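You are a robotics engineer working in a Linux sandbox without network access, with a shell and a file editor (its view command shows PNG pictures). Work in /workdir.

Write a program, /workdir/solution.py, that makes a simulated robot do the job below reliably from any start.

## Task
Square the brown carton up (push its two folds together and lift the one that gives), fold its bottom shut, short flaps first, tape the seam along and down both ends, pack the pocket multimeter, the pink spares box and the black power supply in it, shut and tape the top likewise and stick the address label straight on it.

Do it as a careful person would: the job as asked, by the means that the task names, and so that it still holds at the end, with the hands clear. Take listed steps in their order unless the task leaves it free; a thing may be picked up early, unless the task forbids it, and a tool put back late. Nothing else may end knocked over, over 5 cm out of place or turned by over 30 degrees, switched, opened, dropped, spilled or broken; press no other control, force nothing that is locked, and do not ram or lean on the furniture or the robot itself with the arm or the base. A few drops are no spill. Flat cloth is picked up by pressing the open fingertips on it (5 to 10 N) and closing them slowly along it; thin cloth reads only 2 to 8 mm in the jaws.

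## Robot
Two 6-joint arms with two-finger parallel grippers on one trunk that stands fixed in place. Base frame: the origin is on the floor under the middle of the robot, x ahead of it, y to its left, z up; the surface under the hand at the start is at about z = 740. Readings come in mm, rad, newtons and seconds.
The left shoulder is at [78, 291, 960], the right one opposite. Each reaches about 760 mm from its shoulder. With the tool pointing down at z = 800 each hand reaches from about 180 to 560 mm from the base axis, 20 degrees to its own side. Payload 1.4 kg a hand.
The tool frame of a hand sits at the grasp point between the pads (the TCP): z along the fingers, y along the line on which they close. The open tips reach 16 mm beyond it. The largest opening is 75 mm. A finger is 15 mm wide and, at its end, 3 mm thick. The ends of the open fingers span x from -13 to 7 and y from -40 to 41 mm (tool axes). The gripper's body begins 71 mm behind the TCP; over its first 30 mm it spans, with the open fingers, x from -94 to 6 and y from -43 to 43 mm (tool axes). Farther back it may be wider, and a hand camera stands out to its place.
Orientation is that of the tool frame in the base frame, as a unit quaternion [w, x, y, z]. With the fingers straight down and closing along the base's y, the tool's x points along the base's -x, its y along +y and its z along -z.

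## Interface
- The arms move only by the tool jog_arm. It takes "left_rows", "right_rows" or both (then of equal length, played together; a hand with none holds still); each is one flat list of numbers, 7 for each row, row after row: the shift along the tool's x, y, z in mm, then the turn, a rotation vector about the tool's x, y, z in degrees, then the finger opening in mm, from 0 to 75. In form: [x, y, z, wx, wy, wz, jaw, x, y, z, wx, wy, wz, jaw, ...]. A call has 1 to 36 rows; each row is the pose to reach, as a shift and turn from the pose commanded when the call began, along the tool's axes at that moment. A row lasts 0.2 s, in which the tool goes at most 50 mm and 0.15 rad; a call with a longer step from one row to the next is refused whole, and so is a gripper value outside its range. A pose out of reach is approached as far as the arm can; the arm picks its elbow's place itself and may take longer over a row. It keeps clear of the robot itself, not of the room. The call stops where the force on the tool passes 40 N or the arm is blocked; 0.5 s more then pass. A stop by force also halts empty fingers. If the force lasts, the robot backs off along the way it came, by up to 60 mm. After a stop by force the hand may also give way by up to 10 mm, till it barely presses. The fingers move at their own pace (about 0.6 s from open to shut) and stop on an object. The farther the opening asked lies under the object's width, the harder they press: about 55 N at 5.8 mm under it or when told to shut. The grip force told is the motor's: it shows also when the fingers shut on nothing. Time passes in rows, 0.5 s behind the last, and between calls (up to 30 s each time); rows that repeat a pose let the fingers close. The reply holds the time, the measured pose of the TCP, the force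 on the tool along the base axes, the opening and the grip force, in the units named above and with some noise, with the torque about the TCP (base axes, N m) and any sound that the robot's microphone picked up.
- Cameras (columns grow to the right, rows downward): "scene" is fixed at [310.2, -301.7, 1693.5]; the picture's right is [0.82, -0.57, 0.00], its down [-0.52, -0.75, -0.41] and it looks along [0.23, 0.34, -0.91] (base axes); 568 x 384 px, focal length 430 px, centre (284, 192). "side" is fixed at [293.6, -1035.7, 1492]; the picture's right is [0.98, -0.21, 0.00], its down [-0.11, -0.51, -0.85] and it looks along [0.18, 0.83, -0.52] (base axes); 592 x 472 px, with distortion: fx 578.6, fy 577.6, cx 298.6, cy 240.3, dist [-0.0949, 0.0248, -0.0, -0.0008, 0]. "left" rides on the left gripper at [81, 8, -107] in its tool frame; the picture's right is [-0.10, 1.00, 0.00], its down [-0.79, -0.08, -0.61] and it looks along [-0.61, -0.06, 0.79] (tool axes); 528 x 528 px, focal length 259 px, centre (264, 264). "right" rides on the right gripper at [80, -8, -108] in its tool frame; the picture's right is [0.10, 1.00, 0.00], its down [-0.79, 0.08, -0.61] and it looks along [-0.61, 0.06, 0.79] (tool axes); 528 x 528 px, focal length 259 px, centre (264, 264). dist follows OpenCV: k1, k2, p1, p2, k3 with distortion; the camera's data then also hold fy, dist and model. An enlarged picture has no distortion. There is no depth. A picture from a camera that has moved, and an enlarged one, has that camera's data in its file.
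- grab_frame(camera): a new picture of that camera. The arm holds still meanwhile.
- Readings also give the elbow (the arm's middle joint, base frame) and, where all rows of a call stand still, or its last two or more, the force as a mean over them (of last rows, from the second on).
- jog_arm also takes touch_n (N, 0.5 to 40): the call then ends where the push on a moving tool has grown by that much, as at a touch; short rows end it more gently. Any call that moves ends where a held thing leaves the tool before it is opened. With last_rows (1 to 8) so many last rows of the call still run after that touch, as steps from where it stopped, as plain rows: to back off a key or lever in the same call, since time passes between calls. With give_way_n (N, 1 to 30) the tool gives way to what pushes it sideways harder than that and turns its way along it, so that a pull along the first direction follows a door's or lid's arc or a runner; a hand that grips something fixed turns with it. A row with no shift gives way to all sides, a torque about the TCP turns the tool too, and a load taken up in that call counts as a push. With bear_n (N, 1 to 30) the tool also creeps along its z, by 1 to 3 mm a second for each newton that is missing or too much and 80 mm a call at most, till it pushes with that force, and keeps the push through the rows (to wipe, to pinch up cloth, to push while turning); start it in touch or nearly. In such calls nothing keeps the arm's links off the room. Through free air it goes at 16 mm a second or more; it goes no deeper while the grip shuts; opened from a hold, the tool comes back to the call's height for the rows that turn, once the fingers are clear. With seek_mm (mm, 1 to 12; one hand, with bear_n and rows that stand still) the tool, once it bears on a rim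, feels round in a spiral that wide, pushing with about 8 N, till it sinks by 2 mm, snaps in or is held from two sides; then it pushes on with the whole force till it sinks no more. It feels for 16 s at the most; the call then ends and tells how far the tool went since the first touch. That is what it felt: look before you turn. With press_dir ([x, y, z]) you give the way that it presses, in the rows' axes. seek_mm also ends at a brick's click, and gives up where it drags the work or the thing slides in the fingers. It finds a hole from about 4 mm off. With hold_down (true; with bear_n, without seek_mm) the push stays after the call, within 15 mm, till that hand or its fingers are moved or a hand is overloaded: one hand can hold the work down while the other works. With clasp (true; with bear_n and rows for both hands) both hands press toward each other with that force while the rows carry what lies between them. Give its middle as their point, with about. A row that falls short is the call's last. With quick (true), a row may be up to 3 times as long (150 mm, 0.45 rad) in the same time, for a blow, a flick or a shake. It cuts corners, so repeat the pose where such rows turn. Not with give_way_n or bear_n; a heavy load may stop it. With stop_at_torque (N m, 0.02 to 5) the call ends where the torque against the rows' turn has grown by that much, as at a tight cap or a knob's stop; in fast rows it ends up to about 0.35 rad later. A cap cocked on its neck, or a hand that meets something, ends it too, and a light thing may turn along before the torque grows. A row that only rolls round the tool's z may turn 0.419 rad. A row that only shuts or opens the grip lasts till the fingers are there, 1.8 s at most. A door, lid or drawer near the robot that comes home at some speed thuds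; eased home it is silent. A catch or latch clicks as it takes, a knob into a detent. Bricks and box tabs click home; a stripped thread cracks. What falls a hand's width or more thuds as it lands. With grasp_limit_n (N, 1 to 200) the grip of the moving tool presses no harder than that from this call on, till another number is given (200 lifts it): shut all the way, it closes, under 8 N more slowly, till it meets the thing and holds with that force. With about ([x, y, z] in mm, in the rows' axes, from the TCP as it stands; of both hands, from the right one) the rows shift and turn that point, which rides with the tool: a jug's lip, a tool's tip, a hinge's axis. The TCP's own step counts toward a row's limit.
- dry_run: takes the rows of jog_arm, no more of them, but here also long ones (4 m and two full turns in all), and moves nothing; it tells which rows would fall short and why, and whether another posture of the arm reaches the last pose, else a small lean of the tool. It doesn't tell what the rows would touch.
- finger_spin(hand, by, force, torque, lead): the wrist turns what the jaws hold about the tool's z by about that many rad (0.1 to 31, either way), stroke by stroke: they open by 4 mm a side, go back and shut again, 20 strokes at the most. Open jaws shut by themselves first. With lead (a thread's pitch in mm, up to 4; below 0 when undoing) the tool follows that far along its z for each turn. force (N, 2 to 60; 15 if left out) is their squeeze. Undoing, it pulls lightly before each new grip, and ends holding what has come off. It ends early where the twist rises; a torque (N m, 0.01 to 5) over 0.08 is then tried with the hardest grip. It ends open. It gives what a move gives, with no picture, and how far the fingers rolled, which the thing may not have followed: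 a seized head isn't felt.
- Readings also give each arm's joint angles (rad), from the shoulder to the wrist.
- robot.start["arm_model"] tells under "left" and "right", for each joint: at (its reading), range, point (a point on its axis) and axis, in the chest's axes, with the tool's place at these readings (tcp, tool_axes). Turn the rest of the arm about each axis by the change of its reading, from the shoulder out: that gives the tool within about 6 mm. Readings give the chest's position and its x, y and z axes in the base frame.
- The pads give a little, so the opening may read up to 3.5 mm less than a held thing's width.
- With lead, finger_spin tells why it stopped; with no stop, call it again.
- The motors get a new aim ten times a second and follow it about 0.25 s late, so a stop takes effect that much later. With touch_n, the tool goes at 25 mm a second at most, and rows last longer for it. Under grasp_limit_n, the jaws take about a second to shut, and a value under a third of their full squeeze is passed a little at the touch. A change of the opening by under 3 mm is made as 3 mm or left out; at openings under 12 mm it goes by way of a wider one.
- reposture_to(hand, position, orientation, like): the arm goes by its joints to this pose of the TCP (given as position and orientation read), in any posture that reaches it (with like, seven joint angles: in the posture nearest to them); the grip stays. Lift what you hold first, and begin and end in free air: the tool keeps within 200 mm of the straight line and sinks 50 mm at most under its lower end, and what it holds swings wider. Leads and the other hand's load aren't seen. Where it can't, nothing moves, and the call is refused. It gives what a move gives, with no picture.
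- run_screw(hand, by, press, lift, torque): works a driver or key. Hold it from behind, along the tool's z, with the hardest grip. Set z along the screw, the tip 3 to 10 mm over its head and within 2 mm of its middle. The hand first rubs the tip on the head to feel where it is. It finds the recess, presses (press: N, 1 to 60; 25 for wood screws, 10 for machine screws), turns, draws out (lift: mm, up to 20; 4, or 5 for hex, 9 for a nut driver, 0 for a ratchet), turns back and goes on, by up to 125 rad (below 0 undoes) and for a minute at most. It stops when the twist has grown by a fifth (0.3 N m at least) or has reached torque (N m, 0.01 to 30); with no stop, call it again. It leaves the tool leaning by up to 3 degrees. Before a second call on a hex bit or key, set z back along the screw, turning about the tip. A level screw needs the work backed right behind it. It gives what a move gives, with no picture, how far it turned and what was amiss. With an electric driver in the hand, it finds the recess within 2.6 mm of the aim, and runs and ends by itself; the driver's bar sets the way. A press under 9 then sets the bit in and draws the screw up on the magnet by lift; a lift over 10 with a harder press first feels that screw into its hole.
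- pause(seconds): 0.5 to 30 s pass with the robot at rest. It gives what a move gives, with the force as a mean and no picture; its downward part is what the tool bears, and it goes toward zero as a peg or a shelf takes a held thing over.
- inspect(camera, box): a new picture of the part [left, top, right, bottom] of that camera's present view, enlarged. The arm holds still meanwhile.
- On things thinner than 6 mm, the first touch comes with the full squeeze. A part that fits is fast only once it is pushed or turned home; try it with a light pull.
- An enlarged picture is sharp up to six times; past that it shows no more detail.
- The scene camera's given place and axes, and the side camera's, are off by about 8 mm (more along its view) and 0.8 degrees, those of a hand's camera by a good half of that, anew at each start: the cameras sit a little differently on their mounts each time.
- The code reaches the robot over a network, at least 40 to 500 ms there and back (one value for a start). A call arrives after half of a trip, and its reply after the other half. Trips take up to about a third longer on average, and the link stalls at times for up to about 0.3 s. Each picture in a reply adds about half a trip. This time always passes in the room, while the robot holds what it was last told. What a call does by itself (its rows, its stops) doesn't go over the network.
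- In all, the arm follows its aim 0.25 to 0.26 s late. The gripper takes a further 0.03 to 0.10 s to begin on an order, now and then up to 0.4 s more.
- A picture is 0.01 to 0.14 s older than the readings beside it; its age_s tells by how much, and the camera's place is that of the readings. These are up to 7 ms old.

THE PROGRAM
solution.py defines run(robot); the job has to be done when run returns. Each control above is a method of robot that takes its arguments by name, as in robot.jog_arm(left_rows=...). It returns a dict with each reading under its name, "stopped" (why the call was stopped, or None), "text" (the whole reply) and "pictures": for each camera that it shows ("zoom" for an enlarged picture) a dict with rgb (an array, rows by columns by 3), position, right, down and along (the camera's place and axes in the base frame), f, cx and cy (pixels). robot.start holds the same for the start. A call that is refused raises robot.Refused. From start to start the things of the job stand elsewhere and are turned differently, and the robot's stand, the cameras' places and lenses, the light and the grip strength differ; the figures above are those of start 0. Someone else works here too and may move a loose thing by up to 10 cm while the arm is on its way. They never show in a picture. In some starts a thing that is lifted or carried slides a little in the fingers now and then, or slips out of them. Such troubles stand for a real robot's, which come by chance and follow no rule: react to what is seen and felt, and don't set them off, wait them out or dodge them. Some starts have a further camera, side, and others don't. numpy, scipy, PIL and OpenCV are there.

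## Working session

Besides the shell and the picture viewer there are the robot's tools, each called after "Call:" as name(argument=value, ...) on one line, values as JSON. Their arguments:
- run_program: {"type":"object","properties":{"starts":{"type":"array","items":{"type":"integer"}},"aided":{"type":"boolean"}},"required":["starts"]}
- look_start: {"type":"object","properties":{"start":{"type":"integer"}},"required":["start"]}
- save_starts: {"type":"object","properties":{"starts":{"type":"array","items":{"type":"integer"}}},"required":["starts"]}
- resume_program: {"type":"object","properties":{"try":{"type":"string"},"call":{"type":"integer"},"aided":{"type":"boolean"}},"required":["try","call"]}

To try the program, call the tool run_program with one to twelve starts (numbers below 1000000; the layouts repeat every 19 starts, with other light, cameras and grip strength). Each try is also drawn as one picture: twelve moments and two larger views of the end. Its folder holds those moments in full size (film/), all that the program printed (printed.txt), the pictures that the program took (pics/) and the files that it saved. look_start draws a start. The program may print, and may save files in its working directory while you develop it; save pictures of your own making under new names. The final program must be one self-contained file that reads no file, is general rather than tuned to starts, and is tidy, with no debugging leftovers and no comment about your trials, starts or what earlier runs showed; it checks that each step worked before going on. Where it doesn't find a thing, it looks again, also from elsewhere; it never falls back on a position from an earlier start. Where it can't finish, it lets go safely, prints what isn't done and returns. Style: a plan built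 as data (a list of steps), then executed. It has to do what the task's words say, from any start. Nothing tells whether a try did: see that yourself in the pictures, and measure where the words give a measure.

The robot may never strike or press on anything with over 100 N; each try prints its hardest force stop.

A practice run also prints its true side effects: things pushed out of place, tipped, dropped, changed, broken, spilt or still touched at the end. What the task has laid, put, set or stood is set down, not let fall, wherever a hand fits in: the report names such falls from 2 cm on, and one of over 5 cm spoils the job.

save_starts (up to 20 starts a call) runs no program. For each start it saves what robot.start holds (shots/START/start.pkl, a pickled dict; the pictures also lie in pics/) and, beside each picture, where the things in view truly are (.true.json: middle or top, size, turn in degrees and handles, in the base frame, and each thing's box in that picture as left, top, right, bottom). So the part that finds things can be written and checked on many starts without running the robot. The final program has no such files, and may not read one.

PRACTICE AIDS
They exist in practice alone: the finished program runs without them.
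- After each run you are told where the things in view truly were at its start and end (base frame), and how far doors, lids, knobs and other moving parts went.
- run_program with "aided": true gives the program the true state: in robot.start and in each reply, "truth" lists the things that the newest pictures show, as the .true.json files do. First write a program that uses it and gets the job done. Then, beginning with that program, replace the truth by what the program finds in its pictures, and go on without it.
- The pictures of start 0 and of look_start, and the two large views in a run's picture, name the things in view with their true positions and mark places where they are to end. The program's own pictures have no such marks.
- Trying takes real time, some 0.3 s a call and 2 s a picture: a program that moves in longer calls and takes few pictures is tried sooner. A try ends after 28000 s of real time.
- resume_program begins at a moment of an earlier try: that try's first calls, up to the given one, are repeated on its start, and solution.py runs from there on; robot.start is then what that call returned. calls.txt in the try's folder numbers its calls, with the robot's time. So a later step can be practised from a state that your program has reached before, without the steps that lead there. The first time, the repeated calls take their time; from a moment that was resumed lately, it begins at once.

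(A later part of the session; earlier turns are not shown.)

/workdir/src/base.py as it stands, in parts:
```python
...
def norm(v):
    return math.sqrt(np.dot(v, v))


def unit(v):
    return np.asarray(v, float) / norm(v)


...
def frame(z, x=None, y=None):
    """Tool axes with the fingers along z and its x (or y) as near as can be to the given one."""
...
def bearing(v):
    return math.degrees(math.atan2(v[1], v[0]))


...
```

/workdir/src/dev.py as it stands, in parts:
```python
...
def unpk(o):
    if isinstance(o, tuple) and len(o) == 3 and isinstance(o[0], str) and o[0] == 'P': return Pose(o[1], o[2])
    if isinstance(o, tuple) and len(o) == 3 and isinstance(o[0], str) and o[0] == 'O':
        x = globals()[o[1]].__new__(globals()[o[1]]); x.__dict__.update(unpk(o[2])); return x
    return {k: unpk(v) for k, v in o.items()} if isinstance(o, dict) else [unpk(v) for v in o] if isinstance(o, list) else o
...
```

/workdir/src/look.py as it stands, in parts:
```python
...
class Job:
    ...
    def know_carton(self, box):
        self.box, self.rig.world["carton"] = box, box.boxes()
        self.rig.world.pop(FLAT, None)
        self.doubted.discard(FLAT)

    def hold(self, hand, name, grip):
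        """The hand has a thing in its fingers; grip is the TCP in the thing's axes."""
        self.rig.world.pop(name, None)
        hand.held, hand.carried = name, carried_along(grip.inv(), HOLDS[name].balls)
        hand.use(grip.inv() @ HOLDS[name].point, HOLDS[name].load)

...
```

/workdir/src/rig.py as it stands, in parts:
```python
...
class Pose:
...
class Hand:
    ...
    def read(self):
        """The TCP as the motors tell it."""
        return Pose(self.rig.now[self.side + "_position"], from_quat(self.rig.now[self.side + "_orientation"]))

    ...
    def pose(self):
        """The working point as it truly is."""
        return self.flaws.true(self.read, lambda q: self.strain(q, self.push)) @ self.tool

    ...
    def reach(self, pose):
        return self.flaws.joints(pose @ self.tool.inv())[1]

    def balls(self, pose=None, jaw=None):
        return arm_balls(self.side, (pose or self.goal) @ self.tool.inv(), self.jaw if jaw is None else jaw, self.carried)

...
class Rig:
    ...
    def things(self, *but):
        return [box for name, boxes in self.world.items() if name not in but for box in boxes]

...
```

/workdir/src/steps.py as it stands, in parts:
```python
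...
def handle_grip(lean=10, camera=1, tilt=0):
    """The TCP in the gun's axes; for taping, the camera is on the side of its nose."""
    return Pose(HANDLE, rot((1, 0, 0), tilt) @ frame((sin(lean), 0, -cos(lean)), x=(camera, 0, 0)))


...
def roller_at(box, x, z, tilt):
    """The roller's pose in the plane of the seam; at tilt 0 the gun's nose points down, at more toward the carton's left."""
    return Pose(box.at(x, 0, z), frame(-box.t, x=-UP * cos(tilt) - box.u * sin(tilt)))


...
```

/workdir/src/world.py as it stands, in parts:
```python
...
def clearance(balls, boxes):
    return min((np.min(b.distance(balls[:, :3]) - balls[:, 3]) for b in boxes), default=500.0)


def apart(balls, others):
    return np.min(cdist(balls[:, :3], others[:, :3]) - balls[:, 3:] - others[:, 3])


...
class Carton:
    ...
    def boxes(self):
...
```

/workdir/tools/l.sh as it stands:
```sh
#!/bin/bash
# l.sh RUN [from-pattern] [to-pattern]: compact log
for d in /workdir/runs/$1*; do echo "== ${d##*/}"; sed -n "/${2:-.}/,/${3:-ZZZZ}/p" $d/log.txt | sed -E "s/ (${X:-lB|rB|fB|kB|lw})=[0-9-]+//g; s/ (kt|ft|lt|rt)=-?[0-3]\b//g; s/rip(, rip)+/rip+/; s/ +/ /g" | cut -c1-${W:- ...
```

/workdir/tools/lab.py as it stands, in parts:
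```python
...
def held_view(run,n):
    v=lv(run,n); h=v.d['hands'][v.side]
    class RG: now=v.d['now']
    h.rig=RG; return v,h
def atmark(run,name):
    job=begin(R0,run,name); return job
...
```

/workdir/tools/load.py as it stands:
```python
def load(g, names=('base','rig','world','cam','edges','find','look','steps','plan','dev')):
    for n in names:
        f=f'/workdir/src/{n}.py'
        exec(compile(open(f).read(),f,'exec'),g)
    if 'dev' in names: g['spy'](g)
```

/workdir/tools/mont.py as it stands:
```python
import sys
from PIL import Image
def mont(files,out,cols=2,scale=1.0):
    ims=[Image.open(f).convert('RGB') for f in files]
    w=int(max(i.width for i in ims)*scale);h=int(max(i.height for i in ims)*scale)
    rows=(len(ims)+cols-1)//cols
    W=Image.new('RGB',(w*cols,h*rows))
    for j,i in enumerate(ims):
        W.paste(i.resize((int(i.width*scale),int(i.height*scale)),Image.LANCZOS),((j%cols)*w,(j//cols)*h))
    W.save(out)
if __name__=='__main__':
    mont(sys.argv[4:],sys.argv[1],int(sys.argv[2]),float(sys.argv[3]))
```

Call:
resume_program(try="065_start1", call=256, aided=true)

```text
start 1: the program ran to its end; ended at 846 s after 69 calls; force stops 0; side effects: none; picture: runs/066_start1/film.png
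truly, at the start (base frame, mm): brown carton middle [321.0, -202.0, 742.0], turned -101.0 degrees; pocket multimeter middle [311.0, 192.0, 754.0], turned -145.0 degrees; brown carton inside top [280.0, -194.0, 818.0], turned -101.0 degrees; pink spares box middle [278.0, 38.0, 754.0], turned -130.0 degrees; black power supply middle [399.0, -10.0, 755.0], turned 79.0 degrees; address label middle [542.0, 63.0, 815.0], turned -115.0 degrees; brown carton left wall middle [328.0, -167.0, 748.0], turned to 2.0 degrees (shut 90.0, open 0.0); brown carton left bottom flap middle [247.0, -152.0, 748.0], turned to 0.0 degrees (shut 90.0, open 0.0); brown carton front bottom flap middle [237.0, -185.0, 742.0], turned to 0.0 degrees (shut 90.0, open 0.0); brown carton left top flap middle [409.0, -183.0, 748.0], turned to 0.0 degrees (shut 90.0, open 0.0); brown carton front top flap middle [406.0, -218.0, 742.0], turned to 0.0 degrees (shut 90.0, open 0.0); brown carton back wall middle [293.0, -349.0, 751.0], turned to 178.0 degrees (shut 90.0, open 0.0); brown carton back bottom flap middle [208.0, -333.0, 751.0], turned to 0.0 degrees (shut 90.0, open 0.0); label feeder middle [566.0, 52.0, 777.0], turned -115.0 degrees; brown carton back top flap middle [378.0, -365.0, 751.0], turned to 0.0 degrees (shut 90.0, open 0.0); brown carton right wall middle [286.0, -384.0, 744.0], turned to 2.0 degrees (shut 90.0, open 0.0)
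truly, at the end (base frame, mm): brown carton middle [464.0, -147.0, 864.0], turned -19.0 degrees; pocket multimeter middle [311.0, 192.0, 754.0], turned -145.0 degrees; brown carton inside top [490.0, -75.0, 906.0], turned -19.0 degrees; pink spares box middle [386.0, 235.0, 754.0], turned -130.0 degrees; black power supply middle [437.0, 135.0, 755.0], turned 70.0 degrees; address label middle [542.0, 63.0, 815.0], turned -115.0 degrees; brown carton left bottom flap middle [423.0, -53.0, 907.0], turned to 92.2 degrees (shut 90.0, open 0.0); brown carton left wall middle [387.0, -39.0, 864.0], turned to 87.4 degrees (shut 90.0, open 0.0); brown carton back bottom flap middle [509.0, -40.0, 912.0], turned to 90.3 degrees (shut 90.0, open 0.0); brown carton back wall middle [521.0, -4.0, 864.0], turned to 92.6 degrees (shut 90.0, open 0.0); brown carton front bottom flap middle [477.0, -111.0, 912.0], turned to 90.3 degrees (shut 90.0, open 0.0); brown carton left top flap middle [387.0, -39.0, 782.0], turned to 0.0 degrees (shut 90.0, open 0.0); brown carton back top flap middle [521.0, -5.0, 778.0], turned to 1.2 degrees (shut 90.0, open 0.0); brown carton front top flap middle [465.0, -146.0, 778.0], turned to 1.4 degrees (shut 90.0, open 0.0); brown carton right bottom flap middle [563.0, -99.0, 908.0], turned to 90.1 degrees (shut 90.0, open 0.0); label feeder middle [566.0, 52.0, 777.0], turned -115.0 degrees
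truly, parts that move: brown carton left wall turns from 90 (shut) to 0 (open) degrees: 2 at the start, 2 to 135 on the way, 87.4 at the end; brown carton left bottom flap turns from 90 (shut) to 0 (open) degrees: 0 at the start, 0 to 153.1 on the way, 92.2 at the end; brown carton front bottom flap turns from 90 (shut) to 0 (open) degrees: 0 at the start, -9.1 to 90.4 on the way, 90.3 at the end; brown carton left top flap turns from 90 (shut) to 0 (open) degrees: 0 at the start, 0 to 0 on the way, 0 at the end; brown carton front top flap turns from 90 (shut) to 0 (open) degrees: 0 at the start, 0 to 1.9 on the way, 1.4 at the end; brown carton back wall turns from 90 (shut) to 0 (open) degrees: 178 at the start, 45 to 178 on the way, 92.6 at the end; brown carton back bottom flap turns from 90 (shut) to 0 (open) degrees: 0 at the start, -3.4 to 90.4 on the way, 90.3 at the end; brown carton back top flap turns from 90 (shut) to 0 (open) degrees: 0 at the start, -0.7 to 1.2 on the way, 1.2 at the end
tape the bottom: there is tape missing on the seam
```

```bash
cd /workdir && W=150 tools/l.sh 066 "tape \[-9"; python3 tools/mont.py v/a.png 3 0.75 runs/066_start1/s*_way_scene.png
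```

```text
== 066_start1
tape [-92.8 0.4 10.9] snap, rip+ lm-3,-1,1 F0,0,23 rm-1,3,-5 F0,-2,2 C 338 -209 864 -55 90
tape [-102.3 1.6 10.1] lm-3,-1,1 F0,0,22 rm-1,4,-5 F1,-3,3 C 338 -209 864 -55 90
tape [-131.9 4.9 -9.4] lm-3,-1,1 F0,0,23 rm-11,25,-25 F-1,-1,-3 C 338 -209 864 -55 90
tape [-126. 2.1 -32.1] lm-3,-1,1 F0,0,22 rm0,3,-2 F-4,8,-4 C 338 -209 864 -55 90
tape [-126.5 1.3 -29. ] lm-3,-1,1 F-1,0,22 rm-1,3,-4 F-3,6,-6 C 338 -209 864 -55 90
tape [-125.9 1.8 -53.2] lm-3,-1,1 F0,0,23 rm0,3,-2 F-3,2,-3 C 338 -209 864 -55 90
tape [-207.7 1.2 -52.6] snap lm-3,-1,1 F0,-1,23 rm0,3,2 F0,0,-5 C 338 -210 864 -55 90
off lm4,0,-6 F5,-2,-1 rm-2,6,2 F-1,0,-5 C 345 -156 883 -54 92
parked lm1,-1,-2 F1,0,0 rm-1,10,4 F0,2,-4 C 464 -147 864 -19 90
up lm1,-1,-2 F0,-1,0 rm0,5,3 F-1,-2,-6 C 464 -147 864 -19 90
way [346.5 21.4 954.4] lm1,-1,-2 F1,0,-1 rm1,3,3 F-2,-1,-7 C 464 -147 864 -19 90
way [419.5 5.4 955.4] lm1,-1,-2 F0,0,-1 rm4,0,4 F-2,-2,-7 C 464 -147 864 -19 90
way [500.8 -53.8 950.1] lm1,-1,-2 F0,-1,0 rm3,-2,2 F-7,-1,-8 C 464 -147 864 -19 90
way [ 579.9 -148. 957.4] lm1,-1,-2 F0,0,0 rm2,-2,4 F-2,0,-4 C 464 -147 864 -19 90
way [ 639.5 -291.3 962. ] lm1,-1,-2 F0,0,-1 rm2,-2,4 F6,-3,-1 C 464 -147 864 -19 90
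way [ 642.8 -477.6 937.7] lm1,-1,-2 F-1,0,0 rm1,-2,2 F-6,6,-6 C 464 -147 864 -19 90
way [ 568.1 -601.5 839.4] lm1,-1,-2 F0,-1,1 rm-1,0,-1 F2,-4,-4 C 464 -147 864 -19 90
held 89.7 [0.7 0.7 2. ] -1.5 lm1,-1,-2 F0,0,0 rm-1,0,-1 F2,-3,-5 C 464 -147 864 -19 90
 see gun p10 e0.77 c0.33 d0.1 moved [5.8 1.2] err [-1.6 -5. ] 0.5
 see box p11 e0.58 d0.2 moved [125.7 36.2] err [-0.4 -1.7] -0.2 skew 2/3 [90 90 90 90] 1s
orange [0. 8.9 8.8 8.6 6.5 0.1 0.1 1.6 5.6 5.3 5.2 5.2 3.1 0. 0.9] [nan nan nan] [nan nan nan] lm0,0,0 F0,0,1 rm-1,-2,0 F3,-3,0 C 464 -147 864 -19 90
 see box p15 e0.59 d0.2 moved [0.7 0.5] err [-1.1 -2. ] -0.7 skew 2/3 [90 90 90 90] 1s
orange [0. 8.9 8.8 8.6 7.2 0.1 0.1 1.6 6. 5.7 5.7 5.6 3.6 0. 0.9] [nan 0.3 0.4] [nan nan nan] lm0,-1,1 F2,0,-1 rm-1,-2,0 F1,-1,0 C 464 -147 864 -19 90
 see box p19 e0.55 d0.1 moved [0.4 0.2] err [-1.2 -1.6] -0.5 skew 2/3 [90 90 90 90] 1s
orange [0. 9. 8.8 8.7 7.7 0.1 0.2 1.6 6.2 6.4 6.1 6. 3.9 0. 0.9] [nan 0.3 0.4] [nan nan nan] lm0,0,-1 F-2,1,0 rm-1,-2,0 F1,-1,0 C 464 -147 864 -19 90
TROUBLE tape there is tape missing on the seam @check_tape:552
 at lm0,0,-1 F-2,1,0 rm-1,-2,0 F1,-1,0 C 464 -147 864 -19 90
MARK trouble1 call 325 t=843
```

View /workdir/v/a.png

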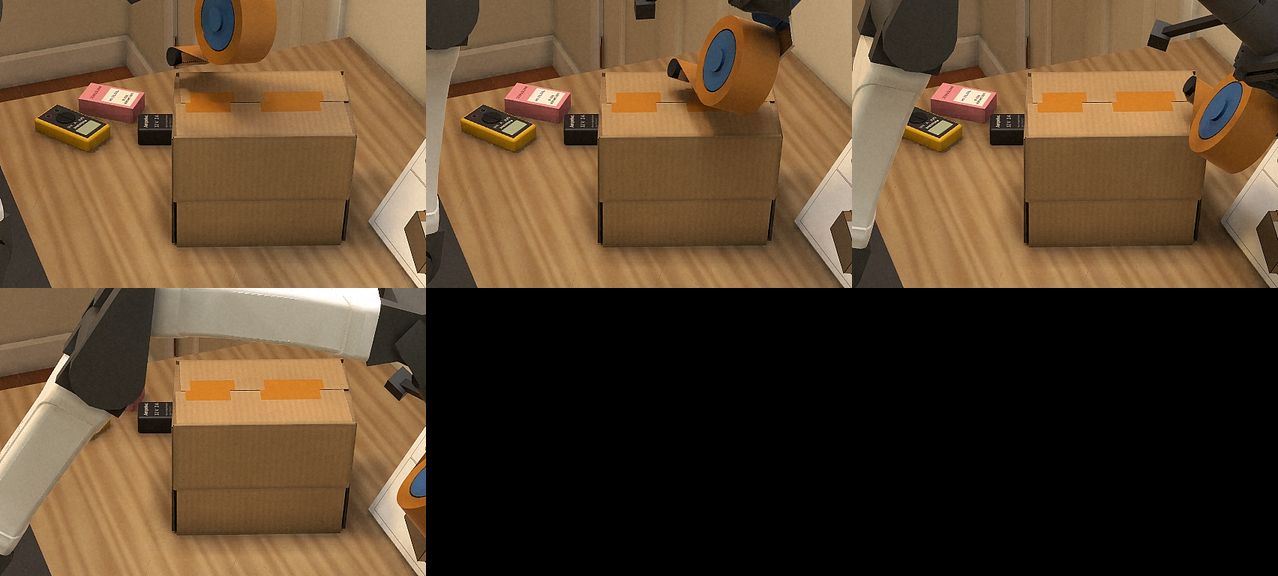

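```bash
cd /workdir && W=150 tools/l.sh 066 "." "tape \[-9"; cat > /tmp/w/a.py <<'E'
exec(open('/workdir/tools/lab.py').read())
job=atmark('065_start1','long'); rig=job.rig; gun=job.right
v,h=held_view('065_start1',91); job.know_carton(v.d['box']); box=job.box
job.hold(gun,GUN,handle_grip()); gun.jaw=0
wall, top, leg = LONG / 2 + CARD + 12, CARD + 12,-51
passing=[roller_at(box,*k) for k in ((15, top, -10), (-45, top, -28), (-90, top, -50), (-wall, top, -58), (-wall, leg, -58))]
hand=job.left
swept, others = np.vstack([job.right.balls(pose) for pose in passing]), rig.things("carton", "table")
for x in (-80,-55):
  for roll in (-45,-20,10):
    for a in (0.6,0.9,1.2):
      for b in (0.7,1.0):
        fingers=unit(box.u*a-box.t*b-UP); pose=Pose(box.at(x, 57, CARD), rot(fingers, roll) @ frame(fingers, x=-box.u))
        m=(hand.reach(pose) / 0.25, apart(hand.balls(pose, 0), swept) / 15,clearance(hand.balls(pose, 0), others) / 12)
        bl=hand.balls(pose,0)
        if min(m)>0.7: print(x,roll,a,b,vec(*m),clearance(bl[np.linalg.norm(bl[:,:3]-pose.p,axis=1)>25],box.boxes()).round(1))
E
python3 /tmp/w/a.py; python3 tools/mont.py v/a.png 2 1 runs/065_start1/film/08_783s.png runs/066_start1/film/0[5-7]*.png; ls runs/066_start1/film
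```

```text
== 066_start1
 see gun p1 e0.78 c0.30 d0.1 moved [2.6 0.3] err [-0.4 -4.8] 0.3
took tape gun 21.8 lm0,-1,-2 F1,0,0 rm1,0,2 F0,0,1 C 338 -210 864 -55 90
held 93.1 [ 0.4 0.1 -0.4] 0.3 lm0,-1,-2 F1,0,0 rm0,-1,-1 F3,-3,-5 C 338 -210 864 -55 90
 see box p3 e0.49 d0.2 moved [1.6 0. ] err [-2.9 0.8] -0.5 skew 3/3 [92 87 52 53] 1s
held 95.2 [ 0.3 -0.7 2.6] -1.5 lm-5,8,-8 F-3,2,23 rm1,0,2 F0,0,-4 C 337 -210 864 -55 90
tape [134.3 0.1 -50.5] lm-5,8,-8 F-2,2,21 rm1,-1,1 F2,-2,-4 C 338 -210 864 -55 90
tape [124.4 -1.1 -51.3] lm-5,8,-8 F-3,3,21 rm1,-3,0 F6,-8,-4 C 338 -210 864 -55 90
tape [124.3 0.4 -5.4] lm-5,8,-8 F-3,3,21 rm2,-2,0 F3,-4,-5 C 338 -209 864 -55 90
tape [103.9 1.5 22.5] lm-5,8,-8 F-2,2,21 rm1,1,2 F2,-1,-4 C 338 -209 864 -55 90
tape [106. 1.6 15.5] lm-5,8,-8 F-2,3,22 rm2,-1,2 F1,-1,8 C 338 -209 864 -55 90
tape [82. 0.9 15.7] lm-5,8,-8 F-2,2,22 rm-1,3,0 F2,-2,7 C 338 -209 864 -55 90
tape [10.7 0.1 15.4] rip+ lm-5,8,-8 F-2,2,22 rm0,-1,0 F1,-1,8 C 338 -209 864 -55 90
tape [-92.8 0.4 10.9] snap, rip+ lm-3,-1,1 F0,0,23 rm-1,3,-5 F0,-2,2 C 338 -209 864 -55 90
tape [-102.3 1.6 10.1] lm-3,-1,1 F0,0,22 rm-1,4,-5 F1,-3,3 C 338 -209 864 -55 90
tape [-131.9 4.9 -9.4] lm-3,-1,1 F0,0,23 rm-11,25,-25 F-1,-1,-3 C 338 -209 864 -55 90
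tape [-126. 2.1 -32.1] lm-3,-1,1 F0,0,22 rm0,3,-2 F-4,8,-4 C 338 -209 864 -55 90
tape [-126.5 1.3 -29. ] lm-3,-1,1 F-1,0,22 rm-1,3,-4 F-3,6,-6 C 338 -209 864 -55 90
tape [-125.9 1.8 -53.2] lm-3,-1,1 F0,0,23 rm0,3,-2 F-3,2,-3 C 338 -209 864 -55 90
tape [-207.7 1.2 -52.6] snap lm-3,-1,1 F0,-1,23 rm0,3,2 F0,0,-5 C 338 -210 864 -55 90
off lm4,0,-6 F5,-2,-1 rm-2,6,2 F-1,0,-5 C 345 -156 883 -54 92
parked lm1,-1,-2 F1,0,0 rm-1,10,4 F0,2,-4 C 464 -147 864 -19 90
up lm1,-1,-2 F0,-1,0 rm0,5,3 F-1,-2,-6 C 464 -147 864 -19 90
way [346.5 21.4 954.4] lm1,-1,-2 F1,0,-1 rm1,3,3 F-2,-1,-7 C 464 -147 864 -19 90
way [419.5 5.4 955.4] lm1,-1,-2 F0,0,-1 rm4,0,4 F-2,-2,-7 C 464 -147 864 -19 90
way [500.8 -53.8 950.1] lm1,-1,-2 F0,-1,0 rm3,-2,2 F-7,-1,-8 C 464 -147 864 -19 90
way [ 579.9 -148. 957.4] lm1,-1,-2 F0,0,0 rm2,-2,4 F-2,0,-4 C 464 -147 864 -19 90
way [ 639.5 -291.3 962. ] lm1,-1,-2 F0,0,-1 rm2,-2,4 F6,-3,-1 C 464 -147 864 -19 90
way [ 642.8 -477.6 937.7] lm1,-1,-2 F-1,0,0 rm1,-2,2 F-6,6,-6 C 464 -147 864 -19 90
way [ 568.1 -601.5 839.4] lm1,-1,-2 F0,-1,1 rm-1,0,-1 F2,-4,-4 C 464 -147 864 -19 90
held 89.7 [0.7 0.7 2. ] -1.5 lm1,-1,-2 F0,0,0 rm-1,0,-1 F2,-3,-5 C 464 -147 864 -19 90
 see gun p10 e0.77 c0.33 d0.1 moved [5.8 1.2] err [-1.6 -5. ] 0.5
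 see box p11 e0.58 d0.2 moved [125.7 36.2] err [-0.4 -1.7] -0.2 skew 2/3 [90 90 90 90] 1s
orange [0. 8.9 8.8 8.6 6.5 0.1 0.1 1.6 5.6 5.3 5.2 5.2 3.1 0. 0.9] [nan nan nan] [nan nan nan] lm0,0,0 F0,0,1 rm-1,-2,0 F3,-3,0 C 464 -147 864 -19 90
 see box p15 e0.59 d0.2 moved [0.7 0.5] err [-1.1 -2. ] -0.7 skew 2/3 [90 90 90 90] 1s
orange [0. 8.9 8.8 8.6 7.2 0.1 0.1 1.6 6. 5.7 5.7 5.6 3.6 0. 0.9] [nan 0.3 0.4] [nan nan nan] lm0,-1,1 F2,0,-1 rm-1,-2,0 F1,-1,0 C 464 -147 864 -19 90
 see box p19 e0.55 d0.1 moved [0.4 0.2] err [-1.2 -1.6] -0.5 skew 2/3 [90 90 90 90] 1s
orange [0. 9. 8.8 8.7 7.7 0.1 0.2 1.6 6.2 6.4 6.1 6. 3.9 0. 0.9] [nan 0.3 0.4] [nan nan nan] lm0,0,-1 F-2,1,0 rm-1,-2,0 F1,-1,0 C 464 -147 864 -19 90
TROUBLE tape there is tape missing on the seam @check_tape:552
 at lm0,0,-1 F-2,1,0 rm-1,-2,0 F1,-1,0 C 464 -147 864 -19 90
MARK trouble1 call 325 t=843
-80 -45 0.6 0.7 [1.6 1.1 9.9] 6.6
-80 -45 0.9 1.0 [2.4 1.5 7.8] 4.0
-80 -20 0.6 0.7 [ 1.3  0.8 11.5] 9.1
-80 -20 0.9 0.7 [ 3.1  1.6 10.9] 9.5
-80 -20 0.9 1.0 [2.4 1.6 9.8] 7.5
-80 -20 1.2 0.7 [ 3.1  0.7 10.5] 7.1
-80 -20 1.2 1.0 [2.5 1.6 9.4] 5.8
-80 10 0.9 0.7 [ 3.1  1.6 11.9] 10.2
-80 10 0.9 1.0 [ 2.5  1.6 10.6] 7.9
-80 10 1.2 0.7 [ 3.2  1.2 11.5] 8.1
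-80 10 1.2 1.0 [ 2.5  1.6 10.3] 6.1
-55 -45 0.9 1.0 [2.  1.6 7.8] 4.0
-55 -45 1.2 1.0 [2.5 0.7 7.5] 4.3
-55 -20 0.9 0.7 [ 3.   1.3 10.9] 9.5
-55 -20 0.9 1.0 [1.6 1.3 9.7] 7.5
-55 -20 1.2 0.7 [ 3.1  1.  10.5] 7.1
-55 -20 1.2 1.0 [2.5 1.7 9.4] 5.8
-55 10 0.9 0.7 [ 3.1  1.  11.8] 10.2
-55 10 0.9 1.0 [ 1.7  0.8 10.6] 7.9
-55 10 1.2 0.7 [ 3.2  1.4 11.4] 8.1
-55 10 1.2 1.0 [ 2.6  1.5 10.3] 6.1
00_0s.png
01_31s.png
02_63s.png
03_95s.png
04_127s.png
05_196s.png
06_260s.png
07_336s.png
08_438s.png
09_564s.png
10_741s.png
11_846s.png
```

View /workdir/v/a.png

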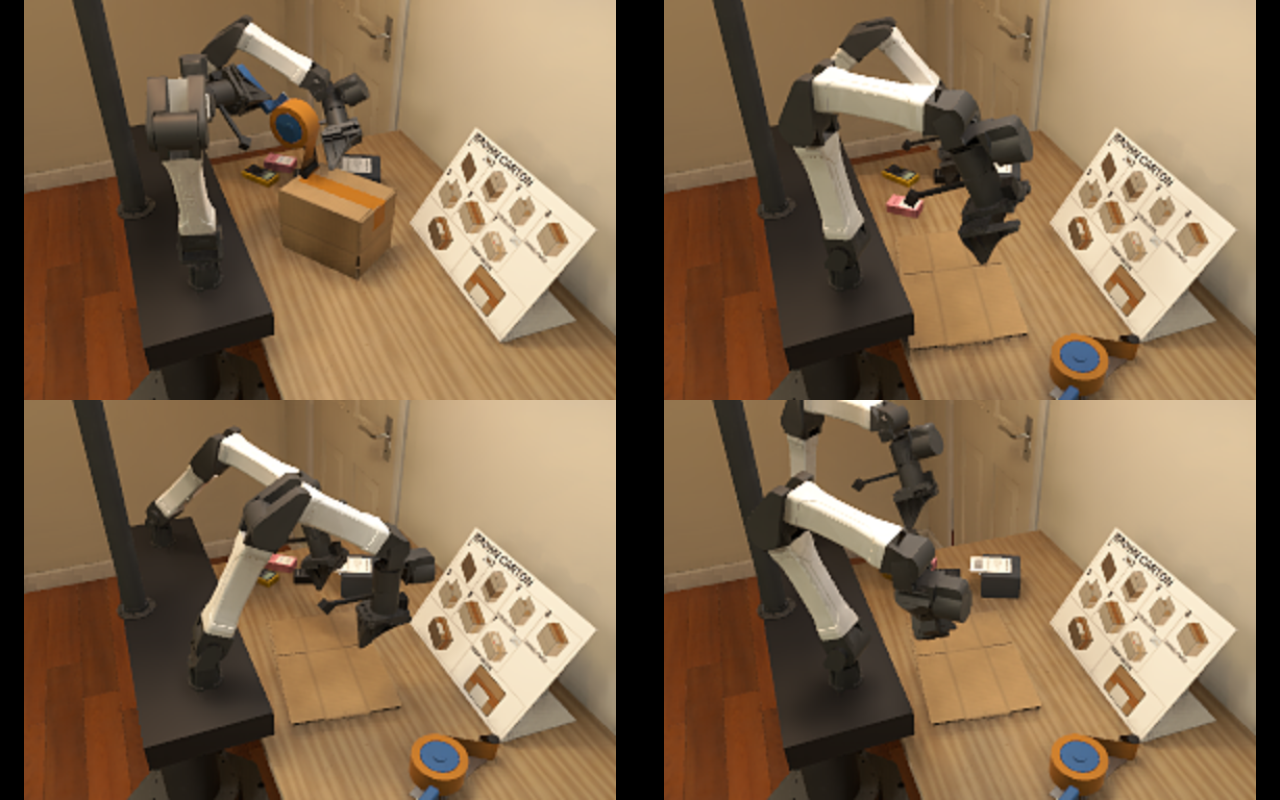

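```bash
cd /workdir && cat > /tmp/w/a.py <<'E'
exec(open('/workdir/tools/lab.py').read())
for run in sorted(glob.glob('/workdir/runs/06[256]_*')):
    run=os.path.basename(run)
    for f in sorted(glob.glob(f'/workdir/runs/{run}/p*_held_right.pkl')):
        d=pickle.load(open(f,'rb')); hs=unpk(d['hands']); h=hs['right']
        if h.held==GUN and hs['left'].push.any():
            class RG: now=d['now']
            h.rig=RG; g=h.pose@ROLLER.inv(); t=d['truth'].get('blue tape gun'); F=unpk(d['frame'])[0]
            print(run,os.path.basename(f)[:4],{k:v for k,v in t.items() if k in('centre','yaw','tilt','size')} if t else None, (F.inv()@g)@vec(-35,-11,28), 'z-axis',bearing((F.inv()@g).R[:,2]).__round__(1),math.degrees(math.asin(g.R[2,2])).__round__(1), np.degrees(h.flaws.zero))
print(t)
E
python3 /tmp/w/a.py
```

```text
062_start0 p059 {'centre': [589.0, -362.0, 1058.0], 'size': [307.0, 125.0, 58.0], 'yaw': 134.0, 'tilt': 90} [ 583.8 -360.8 1057.8] z-axis -138.4 0.3 [ 0.3  0.3 -0.4 -1.9  0.4 -0.9]
062_start0 p131 {'centre': [559.0, -392.0, 987.0], 'size': [307.0, 125.0, 58.0], 'yaw': 120.0, 'tilt': 90} [ 555.7 -388.7  986.7] z-axis -151.4 -0.2 [ 0.3  0.3 -0.4 -1.9  0.4 -0.9]
062_start10 p067 {'centre': [573.0, -363.0, 1064.0], 'size': [307.0, 125.0, 58.0], 'yaw': 129.0, 'tilt': 90} [ 568.7 -362.6 1059.6] z-axis -140.7 -0.1 [ 0.1  0.1 -0.  -4.7  0.4 -0.7]
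062_start10 p125 {'centre': [551.0, -382.0, 990.0], 'size': [307.0, 125.0, 58.0], 'yaw': 120.0, 'tilt': 90} [ 547.3 -381.8  985.8] z-axis -150.6 -0.0 [ 0.1  0.1 -0.  -4.7  0.4 -0.7]
062_start10 p147 {'centre': [556.0, -381.0, 989.0], 'size': [307.0, 125.0, 58.0], 'yaw': 119.0, 'tilt': 90} [ 552.  -381.   986.1] z-axis -149.6 -0.3 [ 0.1  0.1 -0.  -4.7  0.4 -0.7]
062_start14 p065 {'centre': [587.0, -361.0, 1056.0], 'size': [307.0, 125.0, 58.0], 'yaw': 129.0, 'tilt': 91} [ 584.  -356.4 1057.6] z-axis -138.7 0.2 [0.3 0.3 0.6 1.7 2.  0.7]
062_start14 p134 {'centre': [555.0, -385.0, 985.0], 'size': [307.0, 125.0, 58.0], 'yaw': 117.0, 'tilt': 91} [ 552.1 -381.4  985.9] z-axis -150.1 -0.1 [0.3 0.3 0.6 1.7 2.  0.7]
062_start16 p067 {'centre': [572.0, -364.0, 1056.0], 'size': [307.0, 125.0, 58.0], 'yaw': 130.0, 'tilt': 90} [ 569.8 -360.  1057.9] z-axis -139.8 0.0 [ 0.4 -0.   0.1 -1.1  1.4 -1.5]
062_start7 p059 {'centre': [587.0, -360.0, 1056.0], 'size': [307.0, 125.0, 58.0], 'yaw': 129.0, 'tilt': 90} [ 586.6 -357.  1056.9] z-axis -139.9 0.1 [-0.1  0.7  0.2  1.9  0.8 -1.4]
062_start7 p130 {'centre': [559.0, -385.0, 984.0], 'size': [307.0, 125.0, 58.0], 'yaw': 116.0, 'tilt': 91} [ 559.2 -381.3  984.9] z-axis -150.7 -0.0 [-0.1  0.7  0.2  1.9  0.8 -1.4]
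065_start1 p091 {'centre': [557.0, -376.0, 1060.0], 'size': [307.0, 125.0, 58.0], 'yaw': 110.0, 'tilt': 93} [ 549.1 -375.8 1058.1] z-axis -146.0 0.1 [ 0.3  0.2  0.3 -1.8  1.1 -1.9]
065_start2 p077 {'centre': [573.0, -376.0, 1061.0], 'size': [307.0, 125.0, 58.0], 'yaw': 123.0, 'tilt': 91} [ 573.1 -370.8 1058.2] z-axis -143.9 0.0 [ 0.1  0.6 -0.   2.7  1.  -0. ]
065_start2 p144 {'centre': [571.0, -378.0, 989.0], 'size': [307.0, 125.0, 58.0], 'yaw': 117.0, 'tilt': 91} [ 569.6 -374.1  986. ] z-axis -149.4 -0.2 [ 0.1  0.6 -0.   2.7  1.  -0. ]
065_start3 p067 {'centre': [576.0, -357.0, 1058.0], 'size': [307.0, 125.0, 58.0], 'yaw': 132.0, 'tilt': 90} [ 570.9 -353.8 1058.2] z-axis -137.0 -0.0 [-0.2  0.1 -0.5 -2.2 -1.1  0.4]
065_start3 p143 {'centre': [553.0, -390.0, 989.0], 'size': [307.0, 125.0, 58.0], 'yaw': 120.0, 'tilt': 90} [ 550.5 -385.   986.4] z-axis -149.0 -0.1 [-0.2  0.1 -0.5 -2.2 -1.1  0.4]
065_start5 p117 {'centre': [559.0, -394.0, 1058.0], 'size': [307.0, 125.0, 58.0], 'yaw': 121.0, 'tilt': 90} [ 558.5 -391.4 1057.8] z-axis -147.1 -0.3 [-0.1  0.2 -0.1 -0.2 -1.4 -1.3]
065_start5 p185 {'centre': [545.0, -399.0, 986.0], 'size': [307.0, 125.0, 58.0], 'yaw': 117.0, 'tilt': 90} [ 544.1 -395.8  985.6] z-axis -152.0 -0.0 [-0.1  0.2 -0.1 -0.2 -1.4 -1.3]
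065_start6 p063 {'centre': [552.0, -375.0, 1059.0], 'size': [307.0, 125.0, 58.0], 'yaw': 123.0, 'tilt': 91} [ 550.9 -371.3 1057.3] z-axis -144.2 -0.0 [ 0.3  0.5 -0.6 -1.3  0.8 -1.9]
065_start6 p126 {'centre': [553.0, -387.0, 986.0], 'size': [307.0, 125.0, 58.0], 'yaw': 115.0, 'tilt': 91} [ 551.6 -384.5  984.8] z-axis -150.2 -0.2 [ 0.3  0.5 -0.6 -1.3  0.8 -1.9]
065_start8 p059 {'centre': [567.0, -371.0, 1059.0], 'size': [307.0, 125.0, 58.0], 'yaw': 122.0, 'tilt': 91} [ 565.7 -366.3 1057.4] z-axis -144.2 -0.1 [ 0.1  0.6  0.2  1.1  1.5 -1. ]
065_start8 p122 {'centre': [563.0, -380.0, 986.0], 'size': [307.0, 125.0, 58.0], 'yaw': 117.0, 'tilt': 91} [ 560.7 -375.9  985. ] z-axis -149.6 -0.2 [ 0.1  0.6  0.2  1.1  1.5 -1. ]
066_start1 p004 {'centre': [557.0, -376.0, 1060.0], 'size': [307.0, 125.0, 58.0], 'yaw': 110.0, 'tilt': 93} [ 549.7 -375.6 1058.6] z-axis -145.9 0.0 [ 0.3  0.2  0.3 -1.8  1.1 -1.9]
{'name': 'blue tape gun', 'centre': [557.0, -376.0, 1060.0], 'size': [307.0, 125.0, 58.0], 'yaw': 110.0, 'tilt': 93, 'foot_top_z': [895.0, 1224.0], 'handles': [[555.0, -381.0, 1154.0]]}
```

```bash
cd /workdir && for d in runs/06[25]_*; do echo -n "${d##*/}: "; grep -E "^(held|tape \[(1[23]..?\.|-9|-10[0-3]))" $d/log.txt | awk '/^held/{h=$0} /^tape \[1/{if(!a){a=1; s=h; sub(/ rm.*/,"",s); printf "%s | ", s}} /^tape \[-/{if(a){a=0; match($0,/lm[^ ]* F[^ ]*/); printf "%s || ", substr($0,RSTART,RLENGTH)}}' | tr -s ' '; echo; done; grep -n "def locate_held" -A22 src/find.py
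```

```text
062_start0: held 81.9 [-0.6 -0.7 -1.2] -2.0 lm-7,8,-9 F-3,4,22 | lm-4,-1,0 F0,2,24 || held 79.0 [ 0. -0.9 -1.9] -1.9 lm-9,9,-8 F-3,4,24 | lm-3,0,1 F1,0,22 || 
062_start10: held 86.6 [-0.3 -0.7 4.9] 2.5 lm-8,9,-8 F-2,3,22 | lm-4,0,-1 F0,0,23 || held 84.5 [-0.5 -0.8 4.2] 1.6 lm-9,9,-10 F-3,5,23 | lm-4,0,-1 F0,1,23 || held 84.0 [ 0.4 -0.5 3.7] 0.5 lm-15,20,-13 F-8,10,34 | lm-4,0,-1 F0,1,23 || 
062_start14: held 89.5 [ 1.1 -0.4 0.3] 0.2 lm-5,8,-7 F-3,4,22 | lm0,-1,0 F0,0,24 || held 93.5 [ 0.4 -0.5 3.8] 2.3 lm-6,10,-9 F-4,4,24 | lm-1,0,2 F1,2,24 || 
062_start16: held 88.8 [ 1.8 -0.7 -0.6] 0.6 lm-6,10,-10 F-3,3,23 | lm-2,0,0 F0,0,23 || 
062_start7: held 92.3 [ 1.6 -0.9 1. ] -0.1 lm-8,9,-9 F-2,3,22 | lm-3,0,0 F1,0,24 || held 93.3 [ 0.8 -0.8 3.3] 1.6 lm-9,10,-10 F-4,5,24 | lm-4,1,0 F1,2,25 || 
062_start9: 
065_start1: held 96.5 [-0.2 -0.6 3.1] -1.3 lm-6,8,-8 F-3,3,22 | lm-3,-1,1 F-1,0,24 || 
065_start2: held 93.4 [-0.4 0. 5.4] 3.2 lm-7,7,-8 F-3,5,22 | lm-4,-2,1 F0,2,24 || held 93.7 [-0.7 -0.3 6.4] 3.2 lm-8,8,-7 F-4,4,24 | lm-3,-1,0 F0,1,23 || 
065_start3: held 92.2 [-0.4 -0.2 0.2] 0.3 lm-8,10,-8 F-2,3,22 | lm-4,-1,0 F0,0,22 || held 90.8 [-1.6 -0.4 -3.9] -1.2 lm-10,11,-7 F-4,4,24 | lm-5,0,0 F0,2,22 || 
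065_start4: 
065_start5: held 88.8 [ 1.4 -0.6 -0.1] -0.2 lm-6,9,-8 F-3,3,22 | lm-5,-1,1 F-1,1,23 || held 89.0 [ 1.3 -0.7 0.8] -0.1 lm-8,10,-8 F-4,4,24 | lm-5,0,0 F0,1,24 || 
065_start6: held 96.3 [ 0.9 -0.6 0.5] 0.2 lm-7,9,-9 F-3,3,22 | lm-3,-1,0 F0,1,23 || held 91.7 [ 0.8 -0.5 1.7] 0.6 lm-8,9,-7 F-4,4,23 | lm-4,1,-1 F-1,1,23 || 
065_start8: held 90.3 [ 0.8 -2.6 1.5] 1.3 lm-6,10,-8 F-4,5,23 | lm-4,-2,2 F0,0,24 || held 83.1 [ 0.7 -2. -0.7] -1.0 lm-8,9,-9 F-4,5,24 | lm-4,0,1 F0,1,24 || 
48:def locate_held(view, outline, tcp, grip):
49-    """How a thing lies in the fingers, as the TCP in its axes: it can have slid along the pads and turned between them."""
50-    held, sightings = lambda x: Pose((x[0], x[3], x[1]), rot((0, 1, 0), x[2])) @ grip.inv(), []
51-    shape = lambda x: outline.at(tcp @ held(x))
52-    for seed in itertools.product((0, -9, 9), repeat=3):
53-        x, doubt = refine([view], shape, (*seed, 0), (3, 3, 3, 1), (), (12, 8, 5, 3, 2) if any(seed) else (5, 3, 2))
54-        sightings.append(Sighting(held(x).inv(), clearness([view], shape(x))[0] - norm(x) / 150 + 0.18 * (not any(seed)), 1.0, doubt / 5))
55-    return max(sightings, key=lambda s: s.edges)
56-
57-
58-def locate_label(views, pinch, droop):
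59-    """Fit the label as a strip that bends along its length: the pose of its pinched end, and its bends."""
60-    end = lambda x: pinch @ level(x[:3], x[3])
61-
62-    def shape(x):
63-        spine = [end(x).turned(-end(x).R[:, 0], x[4]) @ Pose((0, -57 - PINCH.p[1], 0))]
64-        for bend in (*x[5:], 0):
65-            spine.append(spine[-1] @ Pose((0, 38, 0), rot((-1, 0, 0), bend)))
66-        rim = [p @ vec(38, 0, 0) for p in spine] + [p @ vec(-38, 0, 0) for p in spine[::-1]]
67-        return Outline(lines=loop(rim), step=5, white=[p @ vec(side, y, 0) for p in spine[:-1] for side in (-34, 34) for y in (10, 28)])
68-
69-    fits = []
70-    for across, along, yaw in itertools.product((0, -10, 10), (0, -8, 8), (0, -12, 12)):
```

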